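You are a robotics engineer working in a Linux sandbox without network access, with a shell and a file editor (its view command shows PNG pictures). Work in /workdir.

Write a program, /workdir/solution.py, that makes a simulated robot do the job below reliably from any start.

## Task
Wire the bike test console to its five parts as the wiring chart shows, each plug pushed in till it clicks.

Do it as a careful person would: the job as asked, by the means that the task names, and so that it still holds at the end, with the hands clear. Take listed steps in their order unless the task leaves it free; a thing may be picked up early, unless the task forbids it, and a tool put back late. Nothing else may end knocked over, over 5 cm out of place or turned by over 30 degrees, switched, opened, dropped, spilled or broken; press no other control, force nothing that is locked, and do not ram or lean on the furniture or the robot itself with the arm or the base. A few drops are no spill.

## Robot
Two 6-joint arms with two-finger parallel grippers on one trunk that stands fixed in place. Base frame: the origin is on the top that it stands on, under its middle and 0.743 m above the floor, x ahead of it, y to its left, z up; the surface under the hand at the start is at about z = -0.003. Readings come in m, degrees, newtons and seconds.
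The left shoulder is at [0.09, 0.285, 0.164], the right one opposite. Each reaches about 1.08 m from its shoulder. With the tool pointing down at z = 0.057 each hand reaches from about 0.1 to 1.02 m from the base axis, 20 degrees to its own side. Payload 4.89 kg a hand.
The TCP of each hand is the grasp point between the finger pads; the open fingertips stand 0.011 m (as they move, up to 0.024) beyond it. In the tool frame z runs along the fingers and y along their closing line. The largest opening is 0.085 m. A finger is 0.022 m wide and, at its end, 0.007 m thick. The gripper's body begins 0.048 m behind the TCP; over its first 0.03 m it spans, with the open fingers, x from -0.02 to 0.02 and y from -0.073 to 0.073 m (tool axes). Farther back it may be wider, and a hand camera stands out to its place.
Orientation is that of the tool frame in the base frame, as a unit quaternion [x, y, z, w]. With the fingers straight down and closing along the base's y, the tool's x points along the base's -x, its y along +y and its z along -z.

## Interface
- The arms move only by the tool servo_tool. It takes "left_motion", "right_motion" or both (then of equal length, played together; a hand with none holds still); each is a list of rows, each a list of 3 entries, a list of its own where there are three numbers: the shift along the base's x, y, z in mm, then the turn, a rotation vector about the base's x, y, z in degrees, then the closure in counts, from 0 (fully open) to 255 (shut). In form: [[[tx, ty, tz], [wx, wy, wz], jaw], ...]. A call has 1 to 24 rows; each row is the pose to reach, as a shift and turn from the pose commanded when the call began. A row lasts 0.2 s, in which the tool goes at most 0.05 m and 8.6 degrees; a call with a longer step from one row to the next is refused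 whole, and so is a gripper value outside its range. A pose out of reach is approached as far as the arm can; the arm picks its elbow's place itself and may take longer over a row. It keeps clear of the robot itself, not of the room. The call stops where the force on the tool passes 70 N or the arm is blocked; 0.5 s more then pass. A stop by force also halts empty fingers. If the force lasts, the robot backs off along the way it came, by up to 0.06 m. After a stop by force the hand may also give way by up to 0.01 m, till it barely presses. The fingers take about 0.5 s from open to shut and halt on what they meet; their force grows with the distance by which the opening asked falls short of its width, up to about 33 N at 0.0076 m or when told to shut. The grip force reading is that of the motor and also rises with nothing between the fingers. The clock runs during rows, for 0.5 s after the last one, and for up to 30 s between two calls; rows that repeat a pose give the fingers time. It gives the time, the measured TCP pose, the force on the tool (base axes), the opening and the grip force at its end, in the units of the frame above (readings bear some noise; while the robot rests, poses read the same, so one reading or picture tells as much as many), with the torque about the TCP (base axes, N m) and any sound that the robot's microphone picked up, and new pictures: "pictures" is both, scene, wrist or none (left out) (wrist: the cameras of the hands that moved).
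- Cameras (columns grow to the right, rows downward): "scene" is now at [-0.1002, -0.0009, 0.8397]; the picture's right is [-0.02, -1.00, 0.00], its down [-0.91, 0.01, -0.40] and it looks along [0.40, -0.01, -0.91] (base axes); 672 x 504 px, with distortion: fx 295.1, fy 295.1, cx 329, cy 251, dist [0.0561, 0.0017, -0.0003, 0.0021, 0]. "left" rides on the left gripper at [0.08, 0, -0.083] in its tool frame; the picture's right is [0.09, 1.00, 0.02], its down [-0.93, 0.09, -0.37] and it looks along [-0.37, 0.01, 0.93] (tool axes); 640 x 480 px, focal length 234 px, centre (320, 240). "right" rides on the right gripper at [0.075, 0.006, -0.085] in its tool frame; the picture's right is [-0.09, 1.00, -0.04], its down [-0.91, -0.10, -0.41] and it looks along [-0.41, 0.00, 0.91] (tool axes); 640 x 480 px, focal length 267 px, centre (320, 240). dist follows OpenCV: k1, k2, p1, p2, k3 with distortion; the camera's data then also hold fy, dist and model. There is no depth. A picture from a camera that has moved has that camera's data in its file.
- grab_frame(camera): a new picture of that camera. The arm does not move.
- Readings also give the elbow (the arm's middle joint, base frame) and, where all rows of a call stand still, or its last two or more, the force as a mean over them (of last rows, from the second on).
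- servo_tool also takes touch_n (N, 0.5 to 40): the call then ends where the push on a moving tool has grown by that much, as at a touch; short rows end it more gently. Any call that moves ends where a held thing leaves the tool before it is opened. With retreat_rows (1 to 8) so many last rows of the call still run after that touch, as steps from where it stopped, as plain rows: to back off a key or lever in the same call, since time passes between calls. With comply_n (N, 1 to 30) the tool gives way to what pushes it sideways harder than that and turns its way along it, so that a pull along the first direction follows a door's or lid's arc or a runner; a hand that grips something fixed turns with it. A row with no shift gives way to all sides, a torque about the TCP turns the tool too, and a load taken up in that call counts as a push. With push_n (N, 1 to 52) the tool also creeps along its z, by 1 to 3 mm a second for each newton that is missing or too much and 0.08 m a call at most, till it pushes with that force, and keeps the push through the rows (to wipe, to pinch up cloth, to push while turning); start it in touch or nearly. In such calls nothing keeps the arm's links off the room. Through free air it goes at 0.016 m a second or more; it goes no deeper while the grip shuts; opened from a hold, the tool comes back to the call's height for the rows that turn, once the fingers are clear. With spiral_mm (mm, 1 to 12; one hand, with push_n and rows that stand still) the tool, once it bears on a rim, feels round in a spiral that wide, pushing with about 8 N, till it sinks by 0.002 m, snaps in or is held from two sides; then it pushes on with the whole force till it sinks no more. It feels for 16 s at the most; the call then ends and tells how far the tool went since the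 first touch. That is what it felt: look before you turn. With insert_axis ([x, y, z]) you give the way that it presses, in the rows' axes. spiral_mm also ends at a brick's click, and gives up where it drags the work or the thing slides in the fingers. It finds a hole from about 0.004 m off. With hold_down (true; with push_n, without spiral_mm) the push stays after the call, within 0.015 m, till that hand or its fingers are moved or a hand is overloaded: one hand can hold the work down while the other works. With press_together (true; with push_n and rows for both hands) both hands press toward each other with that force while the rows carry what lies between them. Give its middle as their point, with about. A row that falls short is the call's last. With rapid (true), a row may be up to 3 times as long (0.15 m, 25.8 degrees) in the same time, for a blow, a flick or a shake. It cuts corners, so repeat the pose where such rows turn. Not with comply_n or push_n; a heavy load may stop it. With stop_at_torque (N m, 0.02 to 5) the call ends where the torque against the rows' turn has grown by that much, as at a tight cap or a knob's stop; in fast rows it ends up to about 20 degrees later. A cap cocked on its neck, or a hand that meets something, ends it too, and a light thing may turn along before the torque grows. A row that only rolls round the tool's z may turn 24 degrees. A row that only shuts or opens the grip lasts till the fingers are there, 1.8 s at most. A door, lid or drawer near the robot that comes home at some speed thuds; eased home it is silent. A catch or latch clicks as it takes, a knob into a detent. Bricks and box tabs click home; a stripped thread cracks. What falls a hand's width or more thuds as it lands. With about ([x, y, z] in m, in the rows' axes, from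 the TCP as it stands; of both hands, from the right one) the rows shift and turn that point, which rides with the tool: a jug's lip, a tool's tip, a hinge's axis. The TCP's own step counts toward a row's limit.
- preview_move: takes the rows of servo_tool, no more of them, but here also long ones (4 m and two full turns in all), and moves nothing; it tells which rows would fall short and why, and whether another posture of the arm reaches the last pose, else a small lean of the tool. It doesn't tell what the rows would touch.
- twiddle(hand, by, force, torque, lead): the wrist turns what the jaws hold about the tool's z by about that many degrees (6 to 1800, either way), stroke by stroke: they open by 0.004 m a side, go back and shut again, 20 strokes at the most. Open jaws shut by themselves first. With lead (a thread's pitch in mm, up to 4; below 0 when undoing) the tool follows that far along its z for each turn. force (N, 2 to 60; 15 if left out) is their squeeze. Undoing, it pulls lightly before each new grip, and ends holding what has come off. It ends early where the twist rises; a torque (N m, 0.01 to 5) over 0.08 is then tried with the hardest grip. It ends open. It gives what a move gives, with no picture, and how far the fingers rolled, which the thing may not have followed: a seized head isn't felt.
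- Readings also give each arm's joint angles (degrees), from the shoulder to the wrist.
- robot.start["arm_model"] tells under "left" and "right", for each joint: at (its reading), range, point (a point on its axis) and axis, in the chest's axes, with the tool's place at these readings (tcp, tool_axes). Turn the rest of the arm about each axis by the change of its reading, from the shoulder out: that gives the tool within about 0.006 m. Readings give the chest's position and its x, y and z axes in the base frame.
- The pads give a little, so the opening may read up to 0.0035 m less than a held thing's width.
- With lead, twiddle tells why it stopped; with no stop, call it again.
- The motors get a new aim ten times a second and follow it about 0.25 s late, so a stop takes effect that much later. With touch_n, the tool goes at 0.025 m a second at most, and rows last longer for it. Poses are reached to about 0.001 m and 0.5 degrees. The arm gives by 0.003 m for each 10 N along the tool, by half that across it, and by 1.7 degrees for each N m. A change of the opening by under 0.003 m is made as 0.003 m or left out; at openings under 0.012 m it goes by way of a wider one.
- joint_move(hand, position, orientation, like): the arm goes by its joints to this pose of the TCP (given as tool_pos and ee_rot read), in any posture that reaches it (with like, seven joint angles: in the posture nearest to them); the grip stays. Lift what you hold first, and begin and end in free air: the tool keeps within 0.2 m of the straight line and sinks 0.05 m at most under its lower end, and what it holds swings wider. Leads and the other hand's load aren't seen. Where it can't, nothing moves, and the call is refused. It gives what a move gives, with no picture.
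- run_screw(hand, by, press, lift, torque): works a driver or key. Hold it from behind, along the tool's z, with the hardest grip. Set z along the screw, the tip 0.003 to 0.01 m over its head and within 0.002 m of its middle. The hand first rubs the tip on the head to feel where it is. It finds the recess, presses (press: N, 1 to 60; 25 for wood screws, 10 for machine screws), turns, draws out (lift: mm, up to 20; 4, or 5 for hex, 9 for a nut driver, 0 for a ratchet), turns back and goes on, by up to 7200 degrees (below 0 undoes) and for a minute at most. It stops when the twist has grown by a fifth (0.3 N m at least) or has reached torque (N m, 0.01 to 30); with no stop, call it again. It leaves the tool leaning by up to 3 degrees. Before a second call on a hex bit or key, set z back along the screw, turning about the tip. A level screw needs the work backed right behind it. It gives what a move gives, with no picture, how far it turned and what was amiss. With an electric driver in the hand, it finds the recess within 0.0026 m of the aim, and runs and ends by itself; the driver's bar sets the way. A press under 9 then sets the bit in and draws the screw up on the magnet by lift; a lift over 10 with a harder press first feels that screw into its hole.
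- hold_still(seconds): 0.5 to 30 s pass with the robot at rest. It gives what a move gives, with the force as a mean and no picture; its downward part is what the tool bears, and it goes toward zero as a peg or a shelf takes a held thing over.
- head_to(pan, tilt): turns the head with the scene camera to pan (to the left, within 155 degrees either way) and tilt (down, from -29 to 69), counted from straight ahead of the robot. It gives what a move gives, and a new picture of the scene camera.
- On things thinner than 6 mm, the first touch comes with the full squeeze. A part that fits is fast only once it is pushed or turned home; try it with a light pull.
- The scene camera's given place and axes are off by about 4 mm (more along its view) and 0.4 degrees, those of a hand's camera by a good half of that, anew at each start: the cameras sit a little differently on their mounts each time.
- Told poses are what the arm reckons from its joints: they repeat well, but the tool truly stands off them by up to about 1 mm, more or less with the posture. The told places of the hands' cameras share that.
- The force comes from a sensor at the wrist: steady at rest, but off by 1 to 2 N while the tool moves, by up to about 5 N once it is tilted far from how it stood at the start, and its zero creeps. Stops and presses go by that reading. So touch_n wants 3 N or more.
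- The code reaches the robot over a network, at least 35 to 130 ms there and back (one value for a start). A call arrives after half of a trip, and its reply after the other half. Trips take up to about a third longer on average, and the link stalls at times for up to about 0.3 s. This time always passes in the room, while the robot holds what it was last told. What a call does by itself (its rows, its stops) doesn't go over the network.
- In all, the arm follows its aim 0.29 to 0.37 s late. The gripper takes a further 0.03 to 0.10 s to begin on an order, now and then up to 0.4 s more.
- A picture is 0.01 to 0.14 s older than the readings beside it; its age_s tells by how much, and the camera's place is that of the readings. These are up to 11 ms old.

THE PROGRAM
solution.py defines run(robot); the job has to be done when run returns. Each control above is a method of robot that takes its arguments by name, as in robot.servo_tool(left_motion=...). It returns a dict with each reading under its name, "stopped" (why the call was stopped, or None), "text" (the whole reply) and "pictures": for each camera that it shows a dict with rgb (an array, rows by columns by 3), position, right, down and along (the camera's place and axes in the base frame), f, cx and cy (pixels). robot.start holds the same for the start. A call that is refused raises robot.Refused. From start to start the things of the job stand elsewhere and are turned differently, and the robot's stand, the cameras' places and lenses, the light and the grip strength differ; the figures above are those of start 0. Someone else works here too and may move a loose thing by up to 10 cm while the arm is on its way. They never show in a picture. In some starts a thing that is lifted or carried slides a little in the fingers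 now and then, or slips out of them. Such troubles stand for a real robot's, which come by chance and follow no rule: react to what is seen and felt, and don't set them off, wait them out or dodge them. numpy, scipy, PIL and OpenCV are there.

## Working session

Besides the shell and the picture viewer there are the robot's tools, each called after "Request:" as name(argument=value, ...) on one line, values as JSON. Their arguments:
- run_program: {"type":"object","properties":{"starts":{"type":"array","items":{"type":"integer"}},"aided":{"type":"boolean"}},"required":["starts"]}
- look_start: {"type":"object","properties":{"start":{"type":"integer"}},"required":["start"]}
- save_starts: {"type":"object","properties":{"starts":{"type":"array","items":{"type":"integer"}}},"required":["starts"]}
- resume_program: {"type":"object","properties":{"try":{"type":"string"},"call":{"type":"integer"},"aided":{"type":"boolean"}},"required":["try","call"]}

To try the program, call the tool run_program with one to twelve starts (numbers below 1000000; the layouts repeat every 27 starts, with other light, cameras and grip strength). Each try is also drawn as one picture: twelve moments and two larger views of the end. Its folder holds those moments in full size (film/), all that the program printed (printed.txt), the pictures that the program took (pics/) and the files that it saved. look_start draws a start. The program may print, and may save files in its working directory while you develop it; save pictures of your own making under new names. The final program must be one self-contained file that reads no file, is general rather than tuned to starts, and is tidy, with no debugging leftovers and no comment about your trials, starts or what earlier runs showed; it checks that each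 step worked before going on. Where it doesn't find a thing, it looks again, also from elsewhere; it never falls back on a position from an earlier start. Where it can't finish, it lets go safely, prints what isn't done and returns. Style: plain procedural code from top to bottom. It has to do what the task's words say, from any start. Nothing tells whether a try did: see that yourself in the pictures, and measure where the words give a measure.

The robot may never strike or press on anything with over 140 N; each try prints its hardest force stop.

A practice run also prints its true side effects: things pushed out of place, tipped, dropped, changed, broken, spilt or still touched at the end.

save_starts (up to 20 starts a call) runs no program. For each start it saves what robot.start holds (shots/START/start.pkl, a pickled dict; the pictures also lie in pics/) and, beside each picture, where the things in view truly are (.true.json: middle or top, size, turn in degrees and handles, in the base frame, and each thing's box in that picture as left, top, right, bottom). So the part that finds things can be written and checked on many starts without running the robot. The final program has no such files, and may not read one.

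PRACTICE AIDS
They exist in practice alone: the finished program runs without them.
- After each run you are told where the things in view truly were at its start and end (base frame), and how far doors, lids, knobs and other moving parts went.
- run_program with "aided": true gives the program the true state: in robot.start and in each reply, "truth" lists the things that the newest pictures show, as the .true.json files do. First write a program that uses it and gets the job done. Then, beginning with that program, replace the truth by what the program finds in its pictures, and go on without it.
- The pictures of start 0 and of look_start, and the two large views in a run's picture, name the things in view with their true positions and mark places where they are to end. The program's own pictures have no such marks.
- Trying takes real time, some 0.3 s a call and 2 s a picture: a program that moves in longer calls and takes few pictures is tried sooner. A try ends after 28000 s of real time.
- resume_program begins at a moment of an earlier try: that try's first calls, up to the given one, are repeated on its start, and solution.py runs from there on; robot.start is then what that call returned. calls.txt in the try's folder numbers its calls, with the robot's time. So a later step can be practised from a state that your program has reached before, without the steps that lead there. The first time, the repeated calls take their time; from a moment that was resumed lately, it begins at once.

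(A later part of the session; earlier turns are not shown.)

View /workdir/view/a.png

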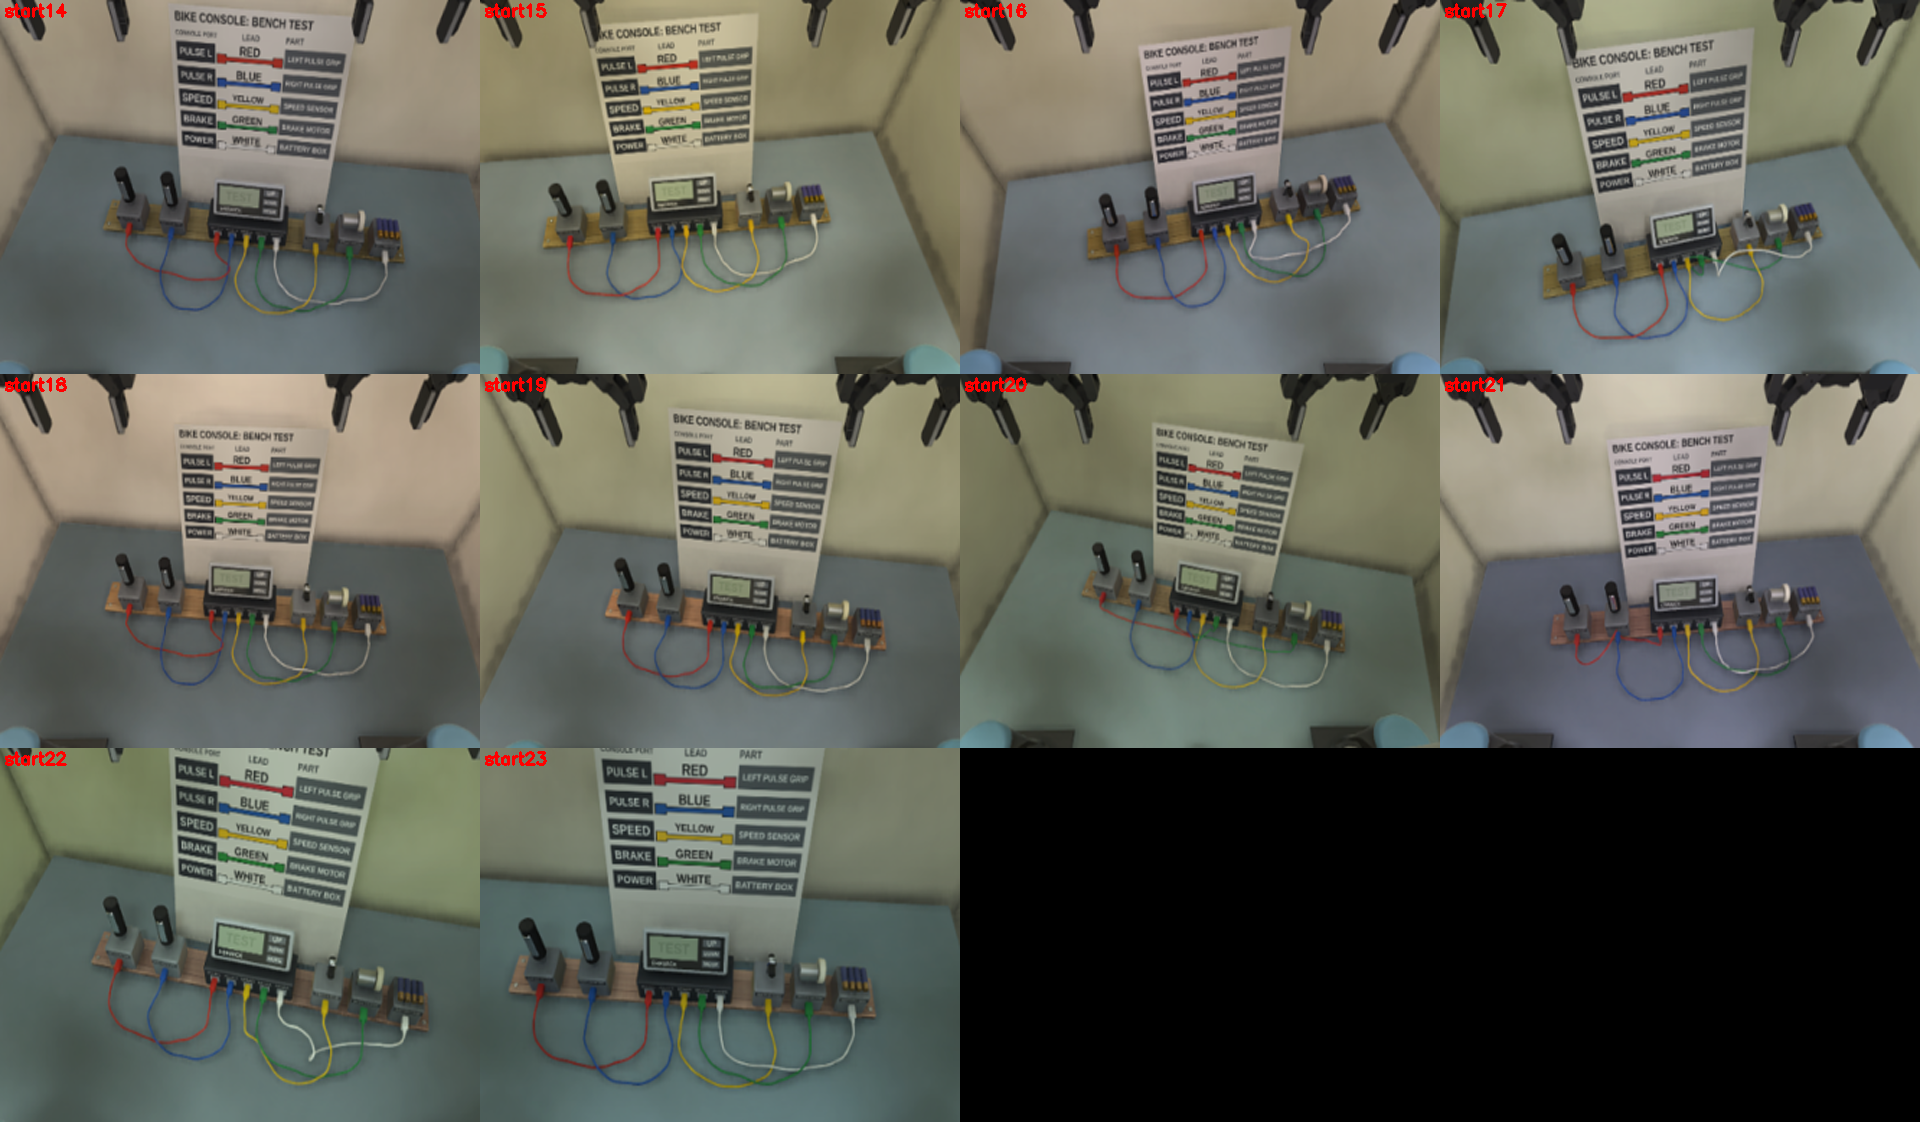

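```bash
cd /workdir && ls runs/021_start14; cat > depth.py <<'E'
import numpy as np,sys
# per try: x y (mm) of R R B B Y Y G G W W at the end; prints how far each stands out from the jacks' line
for line in open(sys.argv[1]):
    v=line.split(); P=np.array(v[1:],float).reshape(10,2)
    off=np.array([0]*6+[.5]*2+[2.25]*2)   # shorter noses move the middle back
    a=np.polyfit(P[:,1],P[:,0]+off,1); out=(np.polyval(a,P[:,1])-P[:,0]-off)/np.hypot(1,a[0])
    print(v[0],np.round(out,1))
E
cat > view/ends21.txt <<'E'
14 495 317 470 70 483 198 465 29 461 -11 441 -200 456 -52 431 -290 450 -93 419 -384
15 430 388 452 141 441 268 456 100 459 59 476 -130 462 18 483 -220 464 -23 490 -315
16 423 237 469 -7 445 119 477 -47 484 -87 519 -274 491 -127 535 -362 497 -166 551 -455
17 343 293 397 49 369 176 406 10 414 -29 455 -215 423 -69 474 -302 430 -108 492 -395
18 479 310 457 62 468 191 453 22 449 -19 431 -208 445 -59 423 -297 440 -99 412 -391
19 498 336 468 91 483 217 463 50 458 9 435 -180 453 -33 424 -269 446 -73 411 -362
20 510 285 456 45 484 168 447 4 438 -37 395 -222 428 -78 375 -309 417 -119 353 -402
21 390 288 412 41 399 168 416 0 419 -41 435 -230 422 -82 443 -320 424 -123 449 -415
22 507 328 457 86 483 211 449 46 440 5 402 -181 432 -36 383 -269 362 -361 422 -76
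23 439 366 423 118 431 246 420 77 417 37 405 -153 414 -4 398 -243 410 -44 390 -337
E
python3 depth.py view/ends21.txt; python3 - <<'E'
import glob,cv2,numpy as np
rows=[]
for s in (16,17,20,21):
    fs=sorted(glob.glob(f'runs/021_start{s}/pics/*.png'),key=lambda f:int(f.split('/')[-1].split('_')[0]))[-3:]
    rows.append(np.hstack([cv2.imread(fs[i])[::-1,::-1][120:400,40:600] for i in (1,0,2)]))
cv2.imwrite('view/a.png',np.vstack(rows))
E
```

```text
calls.txt
film
film.png
pics
printed.txt
solution.py
14 [ 0.5 -0.6 -0.1  0.1 -0.1 -0.1  0.1 -0.  -0.   0.3]
15 [ 0.2 -0.  -0.2 -0.4  0.2 -0.2  0.3  0.2  0.1 -0.1]
16 [ 0.1 -0.   0.3 -0.5  0.   0.2  0.   0.2 -0.4 -0. ]
17 [ 0.4  0.1  0.1 -0.3  0.2  0.2 -0.4 -0.2 -0.6  0.6]
18 [ 0.4 -0.5  0.4 -0.2  0.   0.6 -0.2 -0.2 -0.6  0.4]
19 [-0.3  0.1  0.3  0.1  0.1  0.2 -0.5 -0.  -0.  -0.1]
20 [ 0.4  0.1 -0.1 -0.2 -0.5  0.6 -0.2  0.5 -0.3 -0.3]
21 [-0.2 -0.4  1.4 -0.8 -0.2  0.4 -0.1 -0.2 -0.3  0.4]
22 [ 0.3  0.2  0.  -0.1  0.4 -0.1 -0.6  0.2  0.4 -0.6]
23 [ 0.1 -0.3  0.2 -0.1  0.3 -0.3  0.1  0.2 -0.3  0.2]
```

View /workdir/view/a.png

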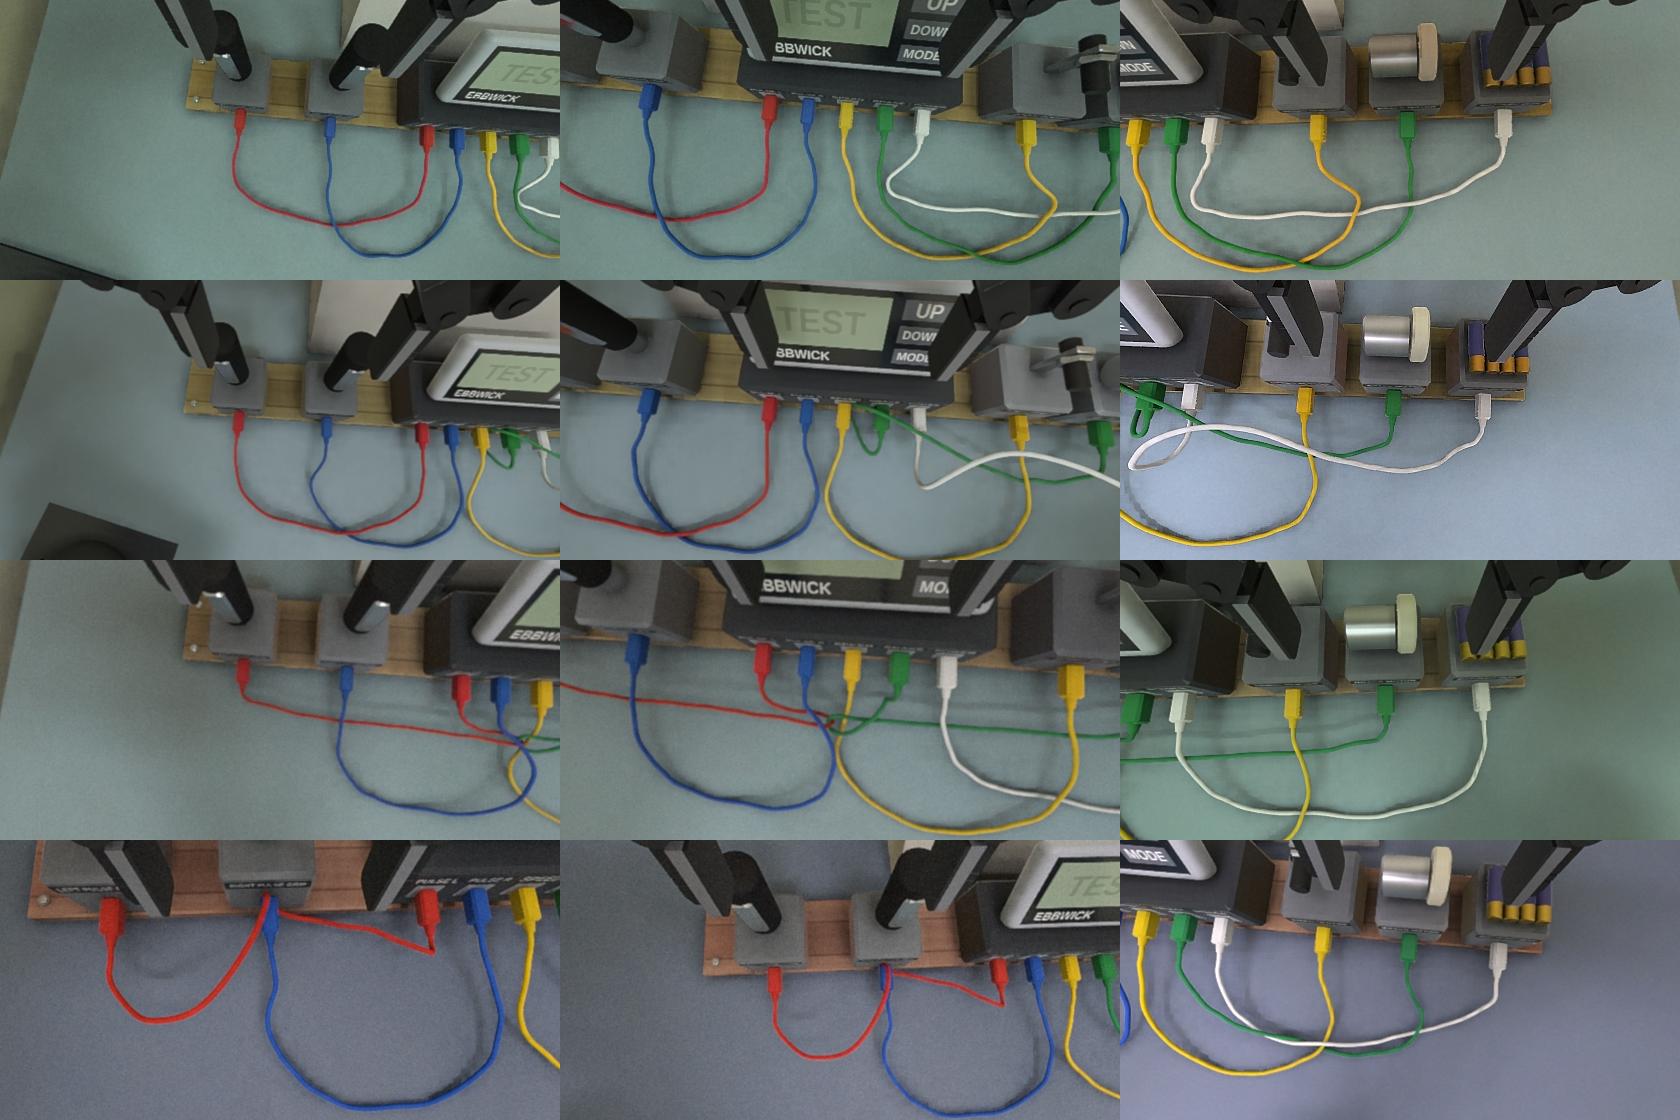

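```bash
cd /workdir && ls runs | tail -15 && wc -l parts/*.py solution.py && cat parts/60_act.py
```

```text
018_start67
018_start90
018_start94
019_start94
020_start94
021_start14
021_start15
021_start16
021_start17
021_start18
021_start19
021_start20
021_start21
021_start22
021_start23
   249 parts/10_geom.py
   114 parts/20_cam.py
   158 parts/30_rig.py
    76 parts/40_map.py
    85 parts/41_fit.py
    97 parts/42_find.py
   207 parts/50_plan.py
   311 parts/60_act.py
   183 parts/70_run.py
  1480 solution.py
  2960 total
# ---------------------------------------------------------------- handling plugs

def holds_on(job, hand, width, squarely=False):
    """Whether the fingers have a thing of a width between them; unless squarely, also from corner to corner."""
    return 0.8 * width - 1.5 * MM < finger_gap(job, hand) < 1.35 * width + MM and not (
        squarely and abs(finger_gap(job, hand) - width) > 1.3 * MM)


def let_go(job, hand, gap):
    """Opens the fingers and lifts them off. Where a cord hangs on them, they give it slack, turn and try again."""
    set_gap(job, hand, gap)
    job["held"] = None
    lowest = job["aim"][hand][2] + 0.02
    for tug, slack, turn in ((5, 0, 0), (5, 0.05, 0), (7, 0.05, 50), (10, 0.05, -100), (18, 0.03, 50), (35, 0, 0)):
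        pull = force(job, hand) / (np.linalg.norm(force(job, hand)) + 0.1)
        eased = at_least(job["aim"][hand] + np.r_[slack * pull, turn * DEG, 0, 0], lowest)
        if slack and clear_of_rig(job, [eased], gap):
            move(job, hand, [eased], **GENTLY)
        if move(job, hand, [at_least(job["aim"][hand], 0.21)], pace=8 * MM, touch_n=tug) or not job["reply"]["stopped"]:
            return


def carry(job, hand, way, look=False):
    """Takes a held lead along a way. At a tug it goes back a little, so that the cords are slack again."""
    path = path_through(job["aim"][hand], way, GENTLY["pace"])
    if move(job, hand, way, look=look, **GENTLY):
        return True
    if job["reply"]["stopped"]:
        reached = np.linalg.norm((path - job["aim"][hand])[:, :3], axis=1).argmin()
        move(job, hand, path[reached::-1][:13], pace=6 * MM, touch_n=8)
    return False


def put_down(job, hand):
    """Lays the held plug on a free place near by, or else right below."""
    held, now = job["held"], job["aim"][hand]
    if finger_gap(job, hand) > 2 * MM:
        ground = job["overview"]
        points = ground["points"][::10, ::10].reshape(-1, 3)
        taken = np.any([lead for colour, lead in ground["leads"].items() if colour != held["colour"]], 0)
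        costs = place_costs(job, ground, taken, points, held["colour"]) + np.linalg.norm(points - now[:3], axis=1)
        for point in points[np.argsort(costs)[:36:3]]:
            end = pose_with(held["middle"], point, now[3], held["lean"])
            way = in_reach(job, hand, [end]) and carrying_way(job, hand, now, end)
            if way:
                carry(job, hand, way)
                break
        now = job["aim"][hand]
        rest = np.r_[placed(now, held["middle"])[:2], job["table"][hand] + HEIGHT / 2 + 2 * MM]
        move(job, hand, [pose_with(held["middle"], rest, now[3], held["lean"])], **SOFTLY)
    let_go(job, hand, held["gap"])


def hover(job, hand, plug, hold, grip):
    """Looks at a plug again from just above its grip. Returns its pose by all looks, or None if it has been moved."""
    job["gap"][hand] = max(hold["gap"], 30 * MM)
    above = nudged(grip, up=0.055)
    if not (fly(job, hand, above, look=True) or move(job, hand, [above], look=True)):
        return None
    pose, shares = fit_lying(job, hand, plug["views"] + [hand_view(job, hand)], plug["colour"], plug["pose"])
    return pose if shares[-1] > 0.3 or hold["step"] else None


def take(job, hand, hold, grip, highest):
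    """Lowers the open fingers round a hold and eases them shut, unless their tips stop higher over its underside.

    Round a cord they feel for the table first."""
    job["gap"][hand] = hold["gap"]
    if not move(job, hand, [nudged(grip, up=20 * MM)], **GENTLY):
        return False
    unloaded = force(job, hand)[2]
    unhindered = move(job, hand, [nudged(grip, up=-3 * MM * bool(hold["step"]))], **SOFTLY)
    if hold["step"] or not unhindered or force(job, hand)[2] - unloaded > 4:
        short = measured(job, hand)[2] - grip[2]
        if hold["tips"] + short > hold["raised"] + highest:
            return False
        move(job, hand, [nudged(grip, up=short + 0.8 * MM)])
    for gap in [*np.arange(hold["gap"], max(hold["width"] - 2 * MM, 12 * MM), -3.6 * MM)[1:], 0]:
        set_gap(job, hand, gap)
    return True


def tipping_way(job, hand, plug, grip, end):
    """A way that rolls a flat-nosed plug onto its face just over the table, or None."""
    point, angle = local(grip, plug["pose"][:3]), np.clip(-1.5 * cant(plug), -52 * DEG, 52 * DEG)
    rolls = np.array([1, -1]) * angle * (-1) ** len(job["pinched"]) if abs(cant(plug)) > 70 * DEG else [angle]
    for roll in rolls:
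        place = np.r_[placed(end, point)[:2], job["table"][hand] + 0.009 + 0.017 * roll ** 2]
        tipped = pose_with(point, place, end[3], end[4], roll * np.sign(np.cos(grip[3] - plug["pose"][3])))
        way = [nudged(grip, up=0.03), nudged(tipped, up=0.02), tipped]
        if clear_of_rig(job, way, 0.03) and in_reach(job, hand, way):
            return way
    return None


def shift_plug(job, hand, ground, plug, goal, tries):
    """Lays a plug where the fingers can get at it; the more tries it has had, the farther off."""
    least = 0.055 + 0.004 * plug["pinned"] if plug["pinned"] else min(0.03 + 0.015 * tries, 0.08)
    options = shifts(job, hand, ground, plug, least, goal)
    options.sort(key=lambda shift: shift[0] + 0.1 * sum(distance(shift[1]["at"], at) < 0.012 for at in job["pinched"]))
    for _, hold, place in options[:6] + options[6:60:4]:
        turn = np.pi * (abs(wrap(hold["at"][3] - job["rail"][3])) > 110 * DEG)
        for lean, roll in np.array([(0, 0), (-15, 0), (15, 0), (-28, 0), (0, 14), (0, -14)]) * DEG:
            grip = grip_pose(job, hand, hold, lean, roll, turn)
            end = np.r_[placed(place, local(hold["at"], grip[:3])), grip[3] + wrap(place[3] - hold["at"][3]), grip[4:]]
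            way = [nudged(grip, up=0.02), at_least(end, grip[2] + 0.02), nudged(end, up=2 * MM)]
            if clear_of_rig(job, [grip, end], hold["gap"]) and in_reach(job, hand, [nudged(grip, up=0.05), grip, end]):
                job["pinched"].append(hold["at"])
                if hover(job, hand, plug, hold, grip) is None:
                    return False
                if cant(plug) and not hold["step"]:
                    way = tipping_way(job, hand, plug, grip, end) or way
                moved = take(job, hand, hold, grip, 8 * MM) and holds_on(job, hand, hold["width"])
                way = [nudged(pose, up=job["aim"][hand][2] - grip[2]) for pose in way]
                moved = moved and carry(job, hand, way[:-1])
                if not job["gap"][hand]:
                    move(job, hand, [nudged(job["aim"][hand], up=way[-1][2] - job["aim"][hand][2])], **SOFTLY)
                let_go(job, hand, hold["gap"] + 4 * MM)
                return moved
    return False


def in_hand(job, hand, guess):
    """How the held plug seems to sit in the fingers, told from how it was taken, and how well that fits."""
    held, pose = job["held"], measured(job, hand)
    axes = attitude(*pose[3:]) @ attitude(0, -held["lean"])
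    view = dict(seen_from(hand_view(job, hand), placed(pose, held["middle"]), axes), table=held["table"])
    if held["colour"] == "white":
        shaded = sample(view["rgb"], project(view, [[[x * MM, 0, 0] for x in range(-14, 10, 2)]]))
        view["table"] = np.median(shaded, (0, 1)) / [2.3, 2.0, 1.7]
    askew = np.interp(finger_gap(job, hand) / held["width"], [1.05, 1.2, 1.3], [0, 22 * DEG, 45 * DEG])
    fits = []
    for sunk, pitch in ((0, 0), (3, 0), (0, 12), (0, -12)):
        for roll in {askew, -askew}:
            start = np.r_[guess[:5] + [0, 0, -sunk * MM, 0, pitch * DEG], roll]
            fits.append(fit_plug([view], held["colour"], job["scale"], start, (1, 0.4, 1.5, 0.7, 4, 1 + 10 * askew),
                                 np.r_[guess[:5] * [1, 0, 1, 0, 1], roll]))
        seat, (share,) = max(fits, key=lambda fit: fit[1])
        if share > 0.6:
            break
    return seat, share


def pick_up(job, hand, plug, hold, lean):
    """Grips a plug by its sides, with the hand at a lean to it. Tells whether it sits right in the fingers."""
    pose = hover(job, hand, plug, hold, plugging_grip(job, hand, plug, hold, lean))
    if pose is None:
        return False
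    hold = dict(hold, at=np.r_[placed(pose, local(plug["pose"], hold["at"][:3])), pose[3], 0, 0])
    grip, squarely = plugging_grip(job, hand, dict(plug, pose=pose), hold, lean), KINDS[plug["colour"]] == "block"
    if take(job, hand, hold, grip, 4.5 * MM) and holds_on(job, hand, hold["width"], squarely):
        job["held"] = dict(hold, hand=hand, colour=plug["colour"], lean=lean, table=plug["views"][0]["table"],
                           middle=local(measured(job, hand), pose[:3]) * [1, 0, 1], slip=np.zeros(6))
        job["held"]["seat"], share = in_hand(job, hand, np.zeros(6))
        if share > 0.2 and np.abs(job["held"]["seat"][:3]).max() < 3.5 * MM:
            return True
    let_go(job, hand, hold["gap"])
    return False


def still_held(job, hand):
    """Measures how far the plug has slid in the fingers. Tells whether it is still fit to be pushed home."""
    held = job["held"]
    seat, share = in_hand(job, hand, held["seat"])
    slip = seat * [1, 0, 1, 0, 1, 0]
    if abs(placed(slip, [BODY, 0, 0])[2]) > 2.7 * MM or abs(slip[4]) > 8 * DEG:
        held["slip"] = slip
    return holds_on(job, hand, held["width"]) and share > 0.2 and np.abs(slip[:3]).max() < 4.5 * MM


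def home_pose(job, socket, roll):
    """The hand's pose at which the held plug is fully in a socket."""
    held, yaw = job["held"], job["rail"][3]
    nose = plug_size(job, held["colour"], "nose")
    tip = held["middle"] + attitude(0, -held["lean"]) @ placed(held["slip"], [BODY * job["scale"] / 2 + nose, 0, 0])
    bottom = job["sockets"][held["hand"]][socket] + nose * heading(yaw)[0]
    return pose_with(tip, bottom, yaw, held["lean"] - held["slip"][4], roll)


def wiggle(job, hand):
    """Rocks a plug that binds in its socket, keeping up the push. Tells whether it clicked."""
    aim, held = job["aim"][hand], job["held"]
    mouth = held["middle"] + attitude(0, -held["lean"]) @ [BODY / 2 + 4 * MM, 0, 0]
    lag = np.r_[measured(job, hand)[:3] - aim[:3], 0, 0, 0]
    for yaw, lean in np.array([(0, 5), (0, -5), (3, 0), (-3, 0), (0, 0)]) * DEG:
        rocked = pose_with(mouth, placed(aim, mouth), aim[3] + yaw, aim[4] + lean, aim[5])
        if clear_of_rig(job, [rocked + lag], held["width"], 0) or not (yaw or lean):
            move(job, hand, [rocked], pressing=True)
            if heard(job, CLICK):
                return True
    return False


def push(job, hand, home, nose, out):
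    """Pushes the held plug home from so far out, giving way sideways. Tells whether it clicked, missed or stuck."""
    axes, unloaded = attitude(home[3]), force(job, hand)
    aim, clicked, binding = nudged(home, ahead=2.5 * MM - out), False, 27
    for _ in range(18):
        move(job, hand, [aim], pace=2.6 * MM, pressing=True)
        load = (force(job, hand) - unloaded) @ axes
        short = (home[:3] - measured(job, hand)[:3]) @ axes[:, 0]
        if clicked and (-load[0] > 22 or (-load[0] > 12 and short < MM)):
            break
        clicked = clicked or heard(job, CLICK)
        if not clicked and short > nose - 2.2 * MM and -load[0] > 11:
            return "missed"
        if -load[0] > 50 or short < -4 * MM or job["reply"]["stopped"]:
            break
        if not clicked and -load[0] > binding:
            clicked, binding = wiggle(job, hand), binding + 12
        aim = nudged(job["aim"][hand], 2.5 * MM, *np.clip(load[1:] / 5, -1, 1) * MM)
    move(job, hand, [np.r_[measured(job, hand)[:3], job["aim"][hand][3:]]], pace=5 * MM, pressing=True)
    return "clicked" if clicked else "stuck"


def insert(job, hand, home, nose):
    """Pushes the held plug into the socket, feeling round for it if need be. Tells whether it clicked."""
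    for left, up in ((0, 0), (0, 1.8), (0, -1.8), (1.8, 0), (-1.8, 0), (0, 3.6), (0, -3.6)):
        trial = nudged(home, 0, left * MM, up * MM)
        before = nudged(trial, ahead=-nose - 4 * MM)
        move(job, hand, [before], pace=8 * MM)
        outcome = push(job, hand, trial, nose, nose)
        if outcome == "clicked":
            return True
        move(job, hand, [before], pace=5 * MM)
        if outcome == "stuck" or finger_gap(job, hand) < 8 * MM:
            break
    move(job, hand, [nudged(home, ahead=-nose - 16 * MM)], pace=5 * MM)
    return False


def deliver(job, hand, step, roll):
    """Carries the held plug to its socket and pushes it home, or else lays it down. Tells whether it clicked."""
    held, socket = job["held"], step["socket"]
    nose = plug_size(job, held["colour"], "nose")
    before = nudged(home_pose(job, socket, roll), ahead=-nose - 16 * MM)
    arrived = False
    for draw in (True, False) if step["draw"] else (False,):
        way = not arrived and plugging_way(job, hand, job["aim"][hand], before, dict(step, draw=draw))
        if way:
            arrived = carry(job, hand, way + [before], look=True)
    if arrived and still_held(job, hand):
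        home = home_pose(job, socket, roll)
        if clear_of_rig(job, [home], held["width"], 0) and insert(job, hand, home, nose):
            job["seated"][socket] = roll
            let_go(job, hand, finger_gap(job, hand) + 9 * MM)
            return True
    put_down(job, hand)
    return False


def look_at_seats(job, sockets):
    """A hand near some sockets, and the plugs that it sees in them; it looks again at any that don't seem home."""
    hand = max(job["sockets"], key=lambda hand: SIDE[hand] * job["places"][sockets[0] % 5 + 5])
    heights = (0.14, 0.17, 0.2, 0.23)
    view = look_from(job, hand, on_rail(job, -0.05, job["places"][sockets].mean(), 0), heights, -15 * DEG)
    plugs = [seated_plug(job, hand, view, socket) for socket in sockets]
    for i, socket in enumerate(sockets):
        for behind in (-0.09, -0.03):
            if plugs[i] is None or plugs[i]["out"] > PROUD:
                view = look_from(job, hand, on_rail(job, behind, job["places"][socket], 0), heights, -15 * DEG)
                plugs[i] = seated_plug(job, hand, view, socket) or plugs[i]
    return hand, plugs


def grip_seated(job, hand, plug, socket):
    """Grips a plug that is in a socket. Tells whether it is held."""
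    hold = dict(body_hold(job, hand, plug, play=9 * MM), roll=job["seated"].pop(socket))
    leans = [lean for lean in np.array([15, 22, 8]) * DEG
             if clear_of_rig(job, [plugging_grip(job, hand, plug, hold, lean)], hold["gap"])]
    gripped = bool(leans) and pick_up(job, hand, plug, hold, leans[0])
    job["seated"][socket] = hold["roll"]
    return gripped


def check_seats(job):
    """Looks whether the plugs are still in their sockets, and pushes home those that stand out."""
    job["popped"], job["loose"] = False, []
    for group in (range(5), (5, 6), (7, 8, 9)):
        sockets = [socket for socket in group if socket in job["seated"]]
        if not sockets:
            continue
        hand, plugs = look_at_seats(job, sockets)
        for socket, plug in zip(sockets, plugs):
            if plug is None:
                del job["seated"][socket]
            elif plug["out"] > PROUD:
                job["loose"].append(socket)
                if grip_seated(job, hand, plug, socket):
                    home = nudged(job["aim"][hand], ahead=plug["out"])
                    push(job, hand, home, plug_size(job, plug["colour"], "nose"), plug["out"])
                    let_go(job, hand, job["held"]["gap"])
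        park(job, hand)


def redo_lead(job, colour):
    """Unplugs the one seated end of a lead whose other end can't be had, and draws the lead out by it."""
    socket = next(socket for socket in job["seated"] if job["colours"][socket] == colour)
    hand, (plug,) = look_at_seats(job, [socket])
    if plug is None:
        del job["seated"][socket]
    elif sight_socket(job, hand, socket % 5 + 5) and grip_seated(job, hand, plug, socket):
        move(job, hand, [nudged(job["aim"][hand], ahead=-30 * MM)], pace=2.5 * MM)
        if holds_on(job, hand, job["held"]["width"]):
            del job["seated"][socket]
            deliver(job, hand, {"socket": socket % 5 + 5, "draw": True}, 0.0)
        else:
            let_go(job, hand, job["held"]["gap"])
    park(job, hand)
```

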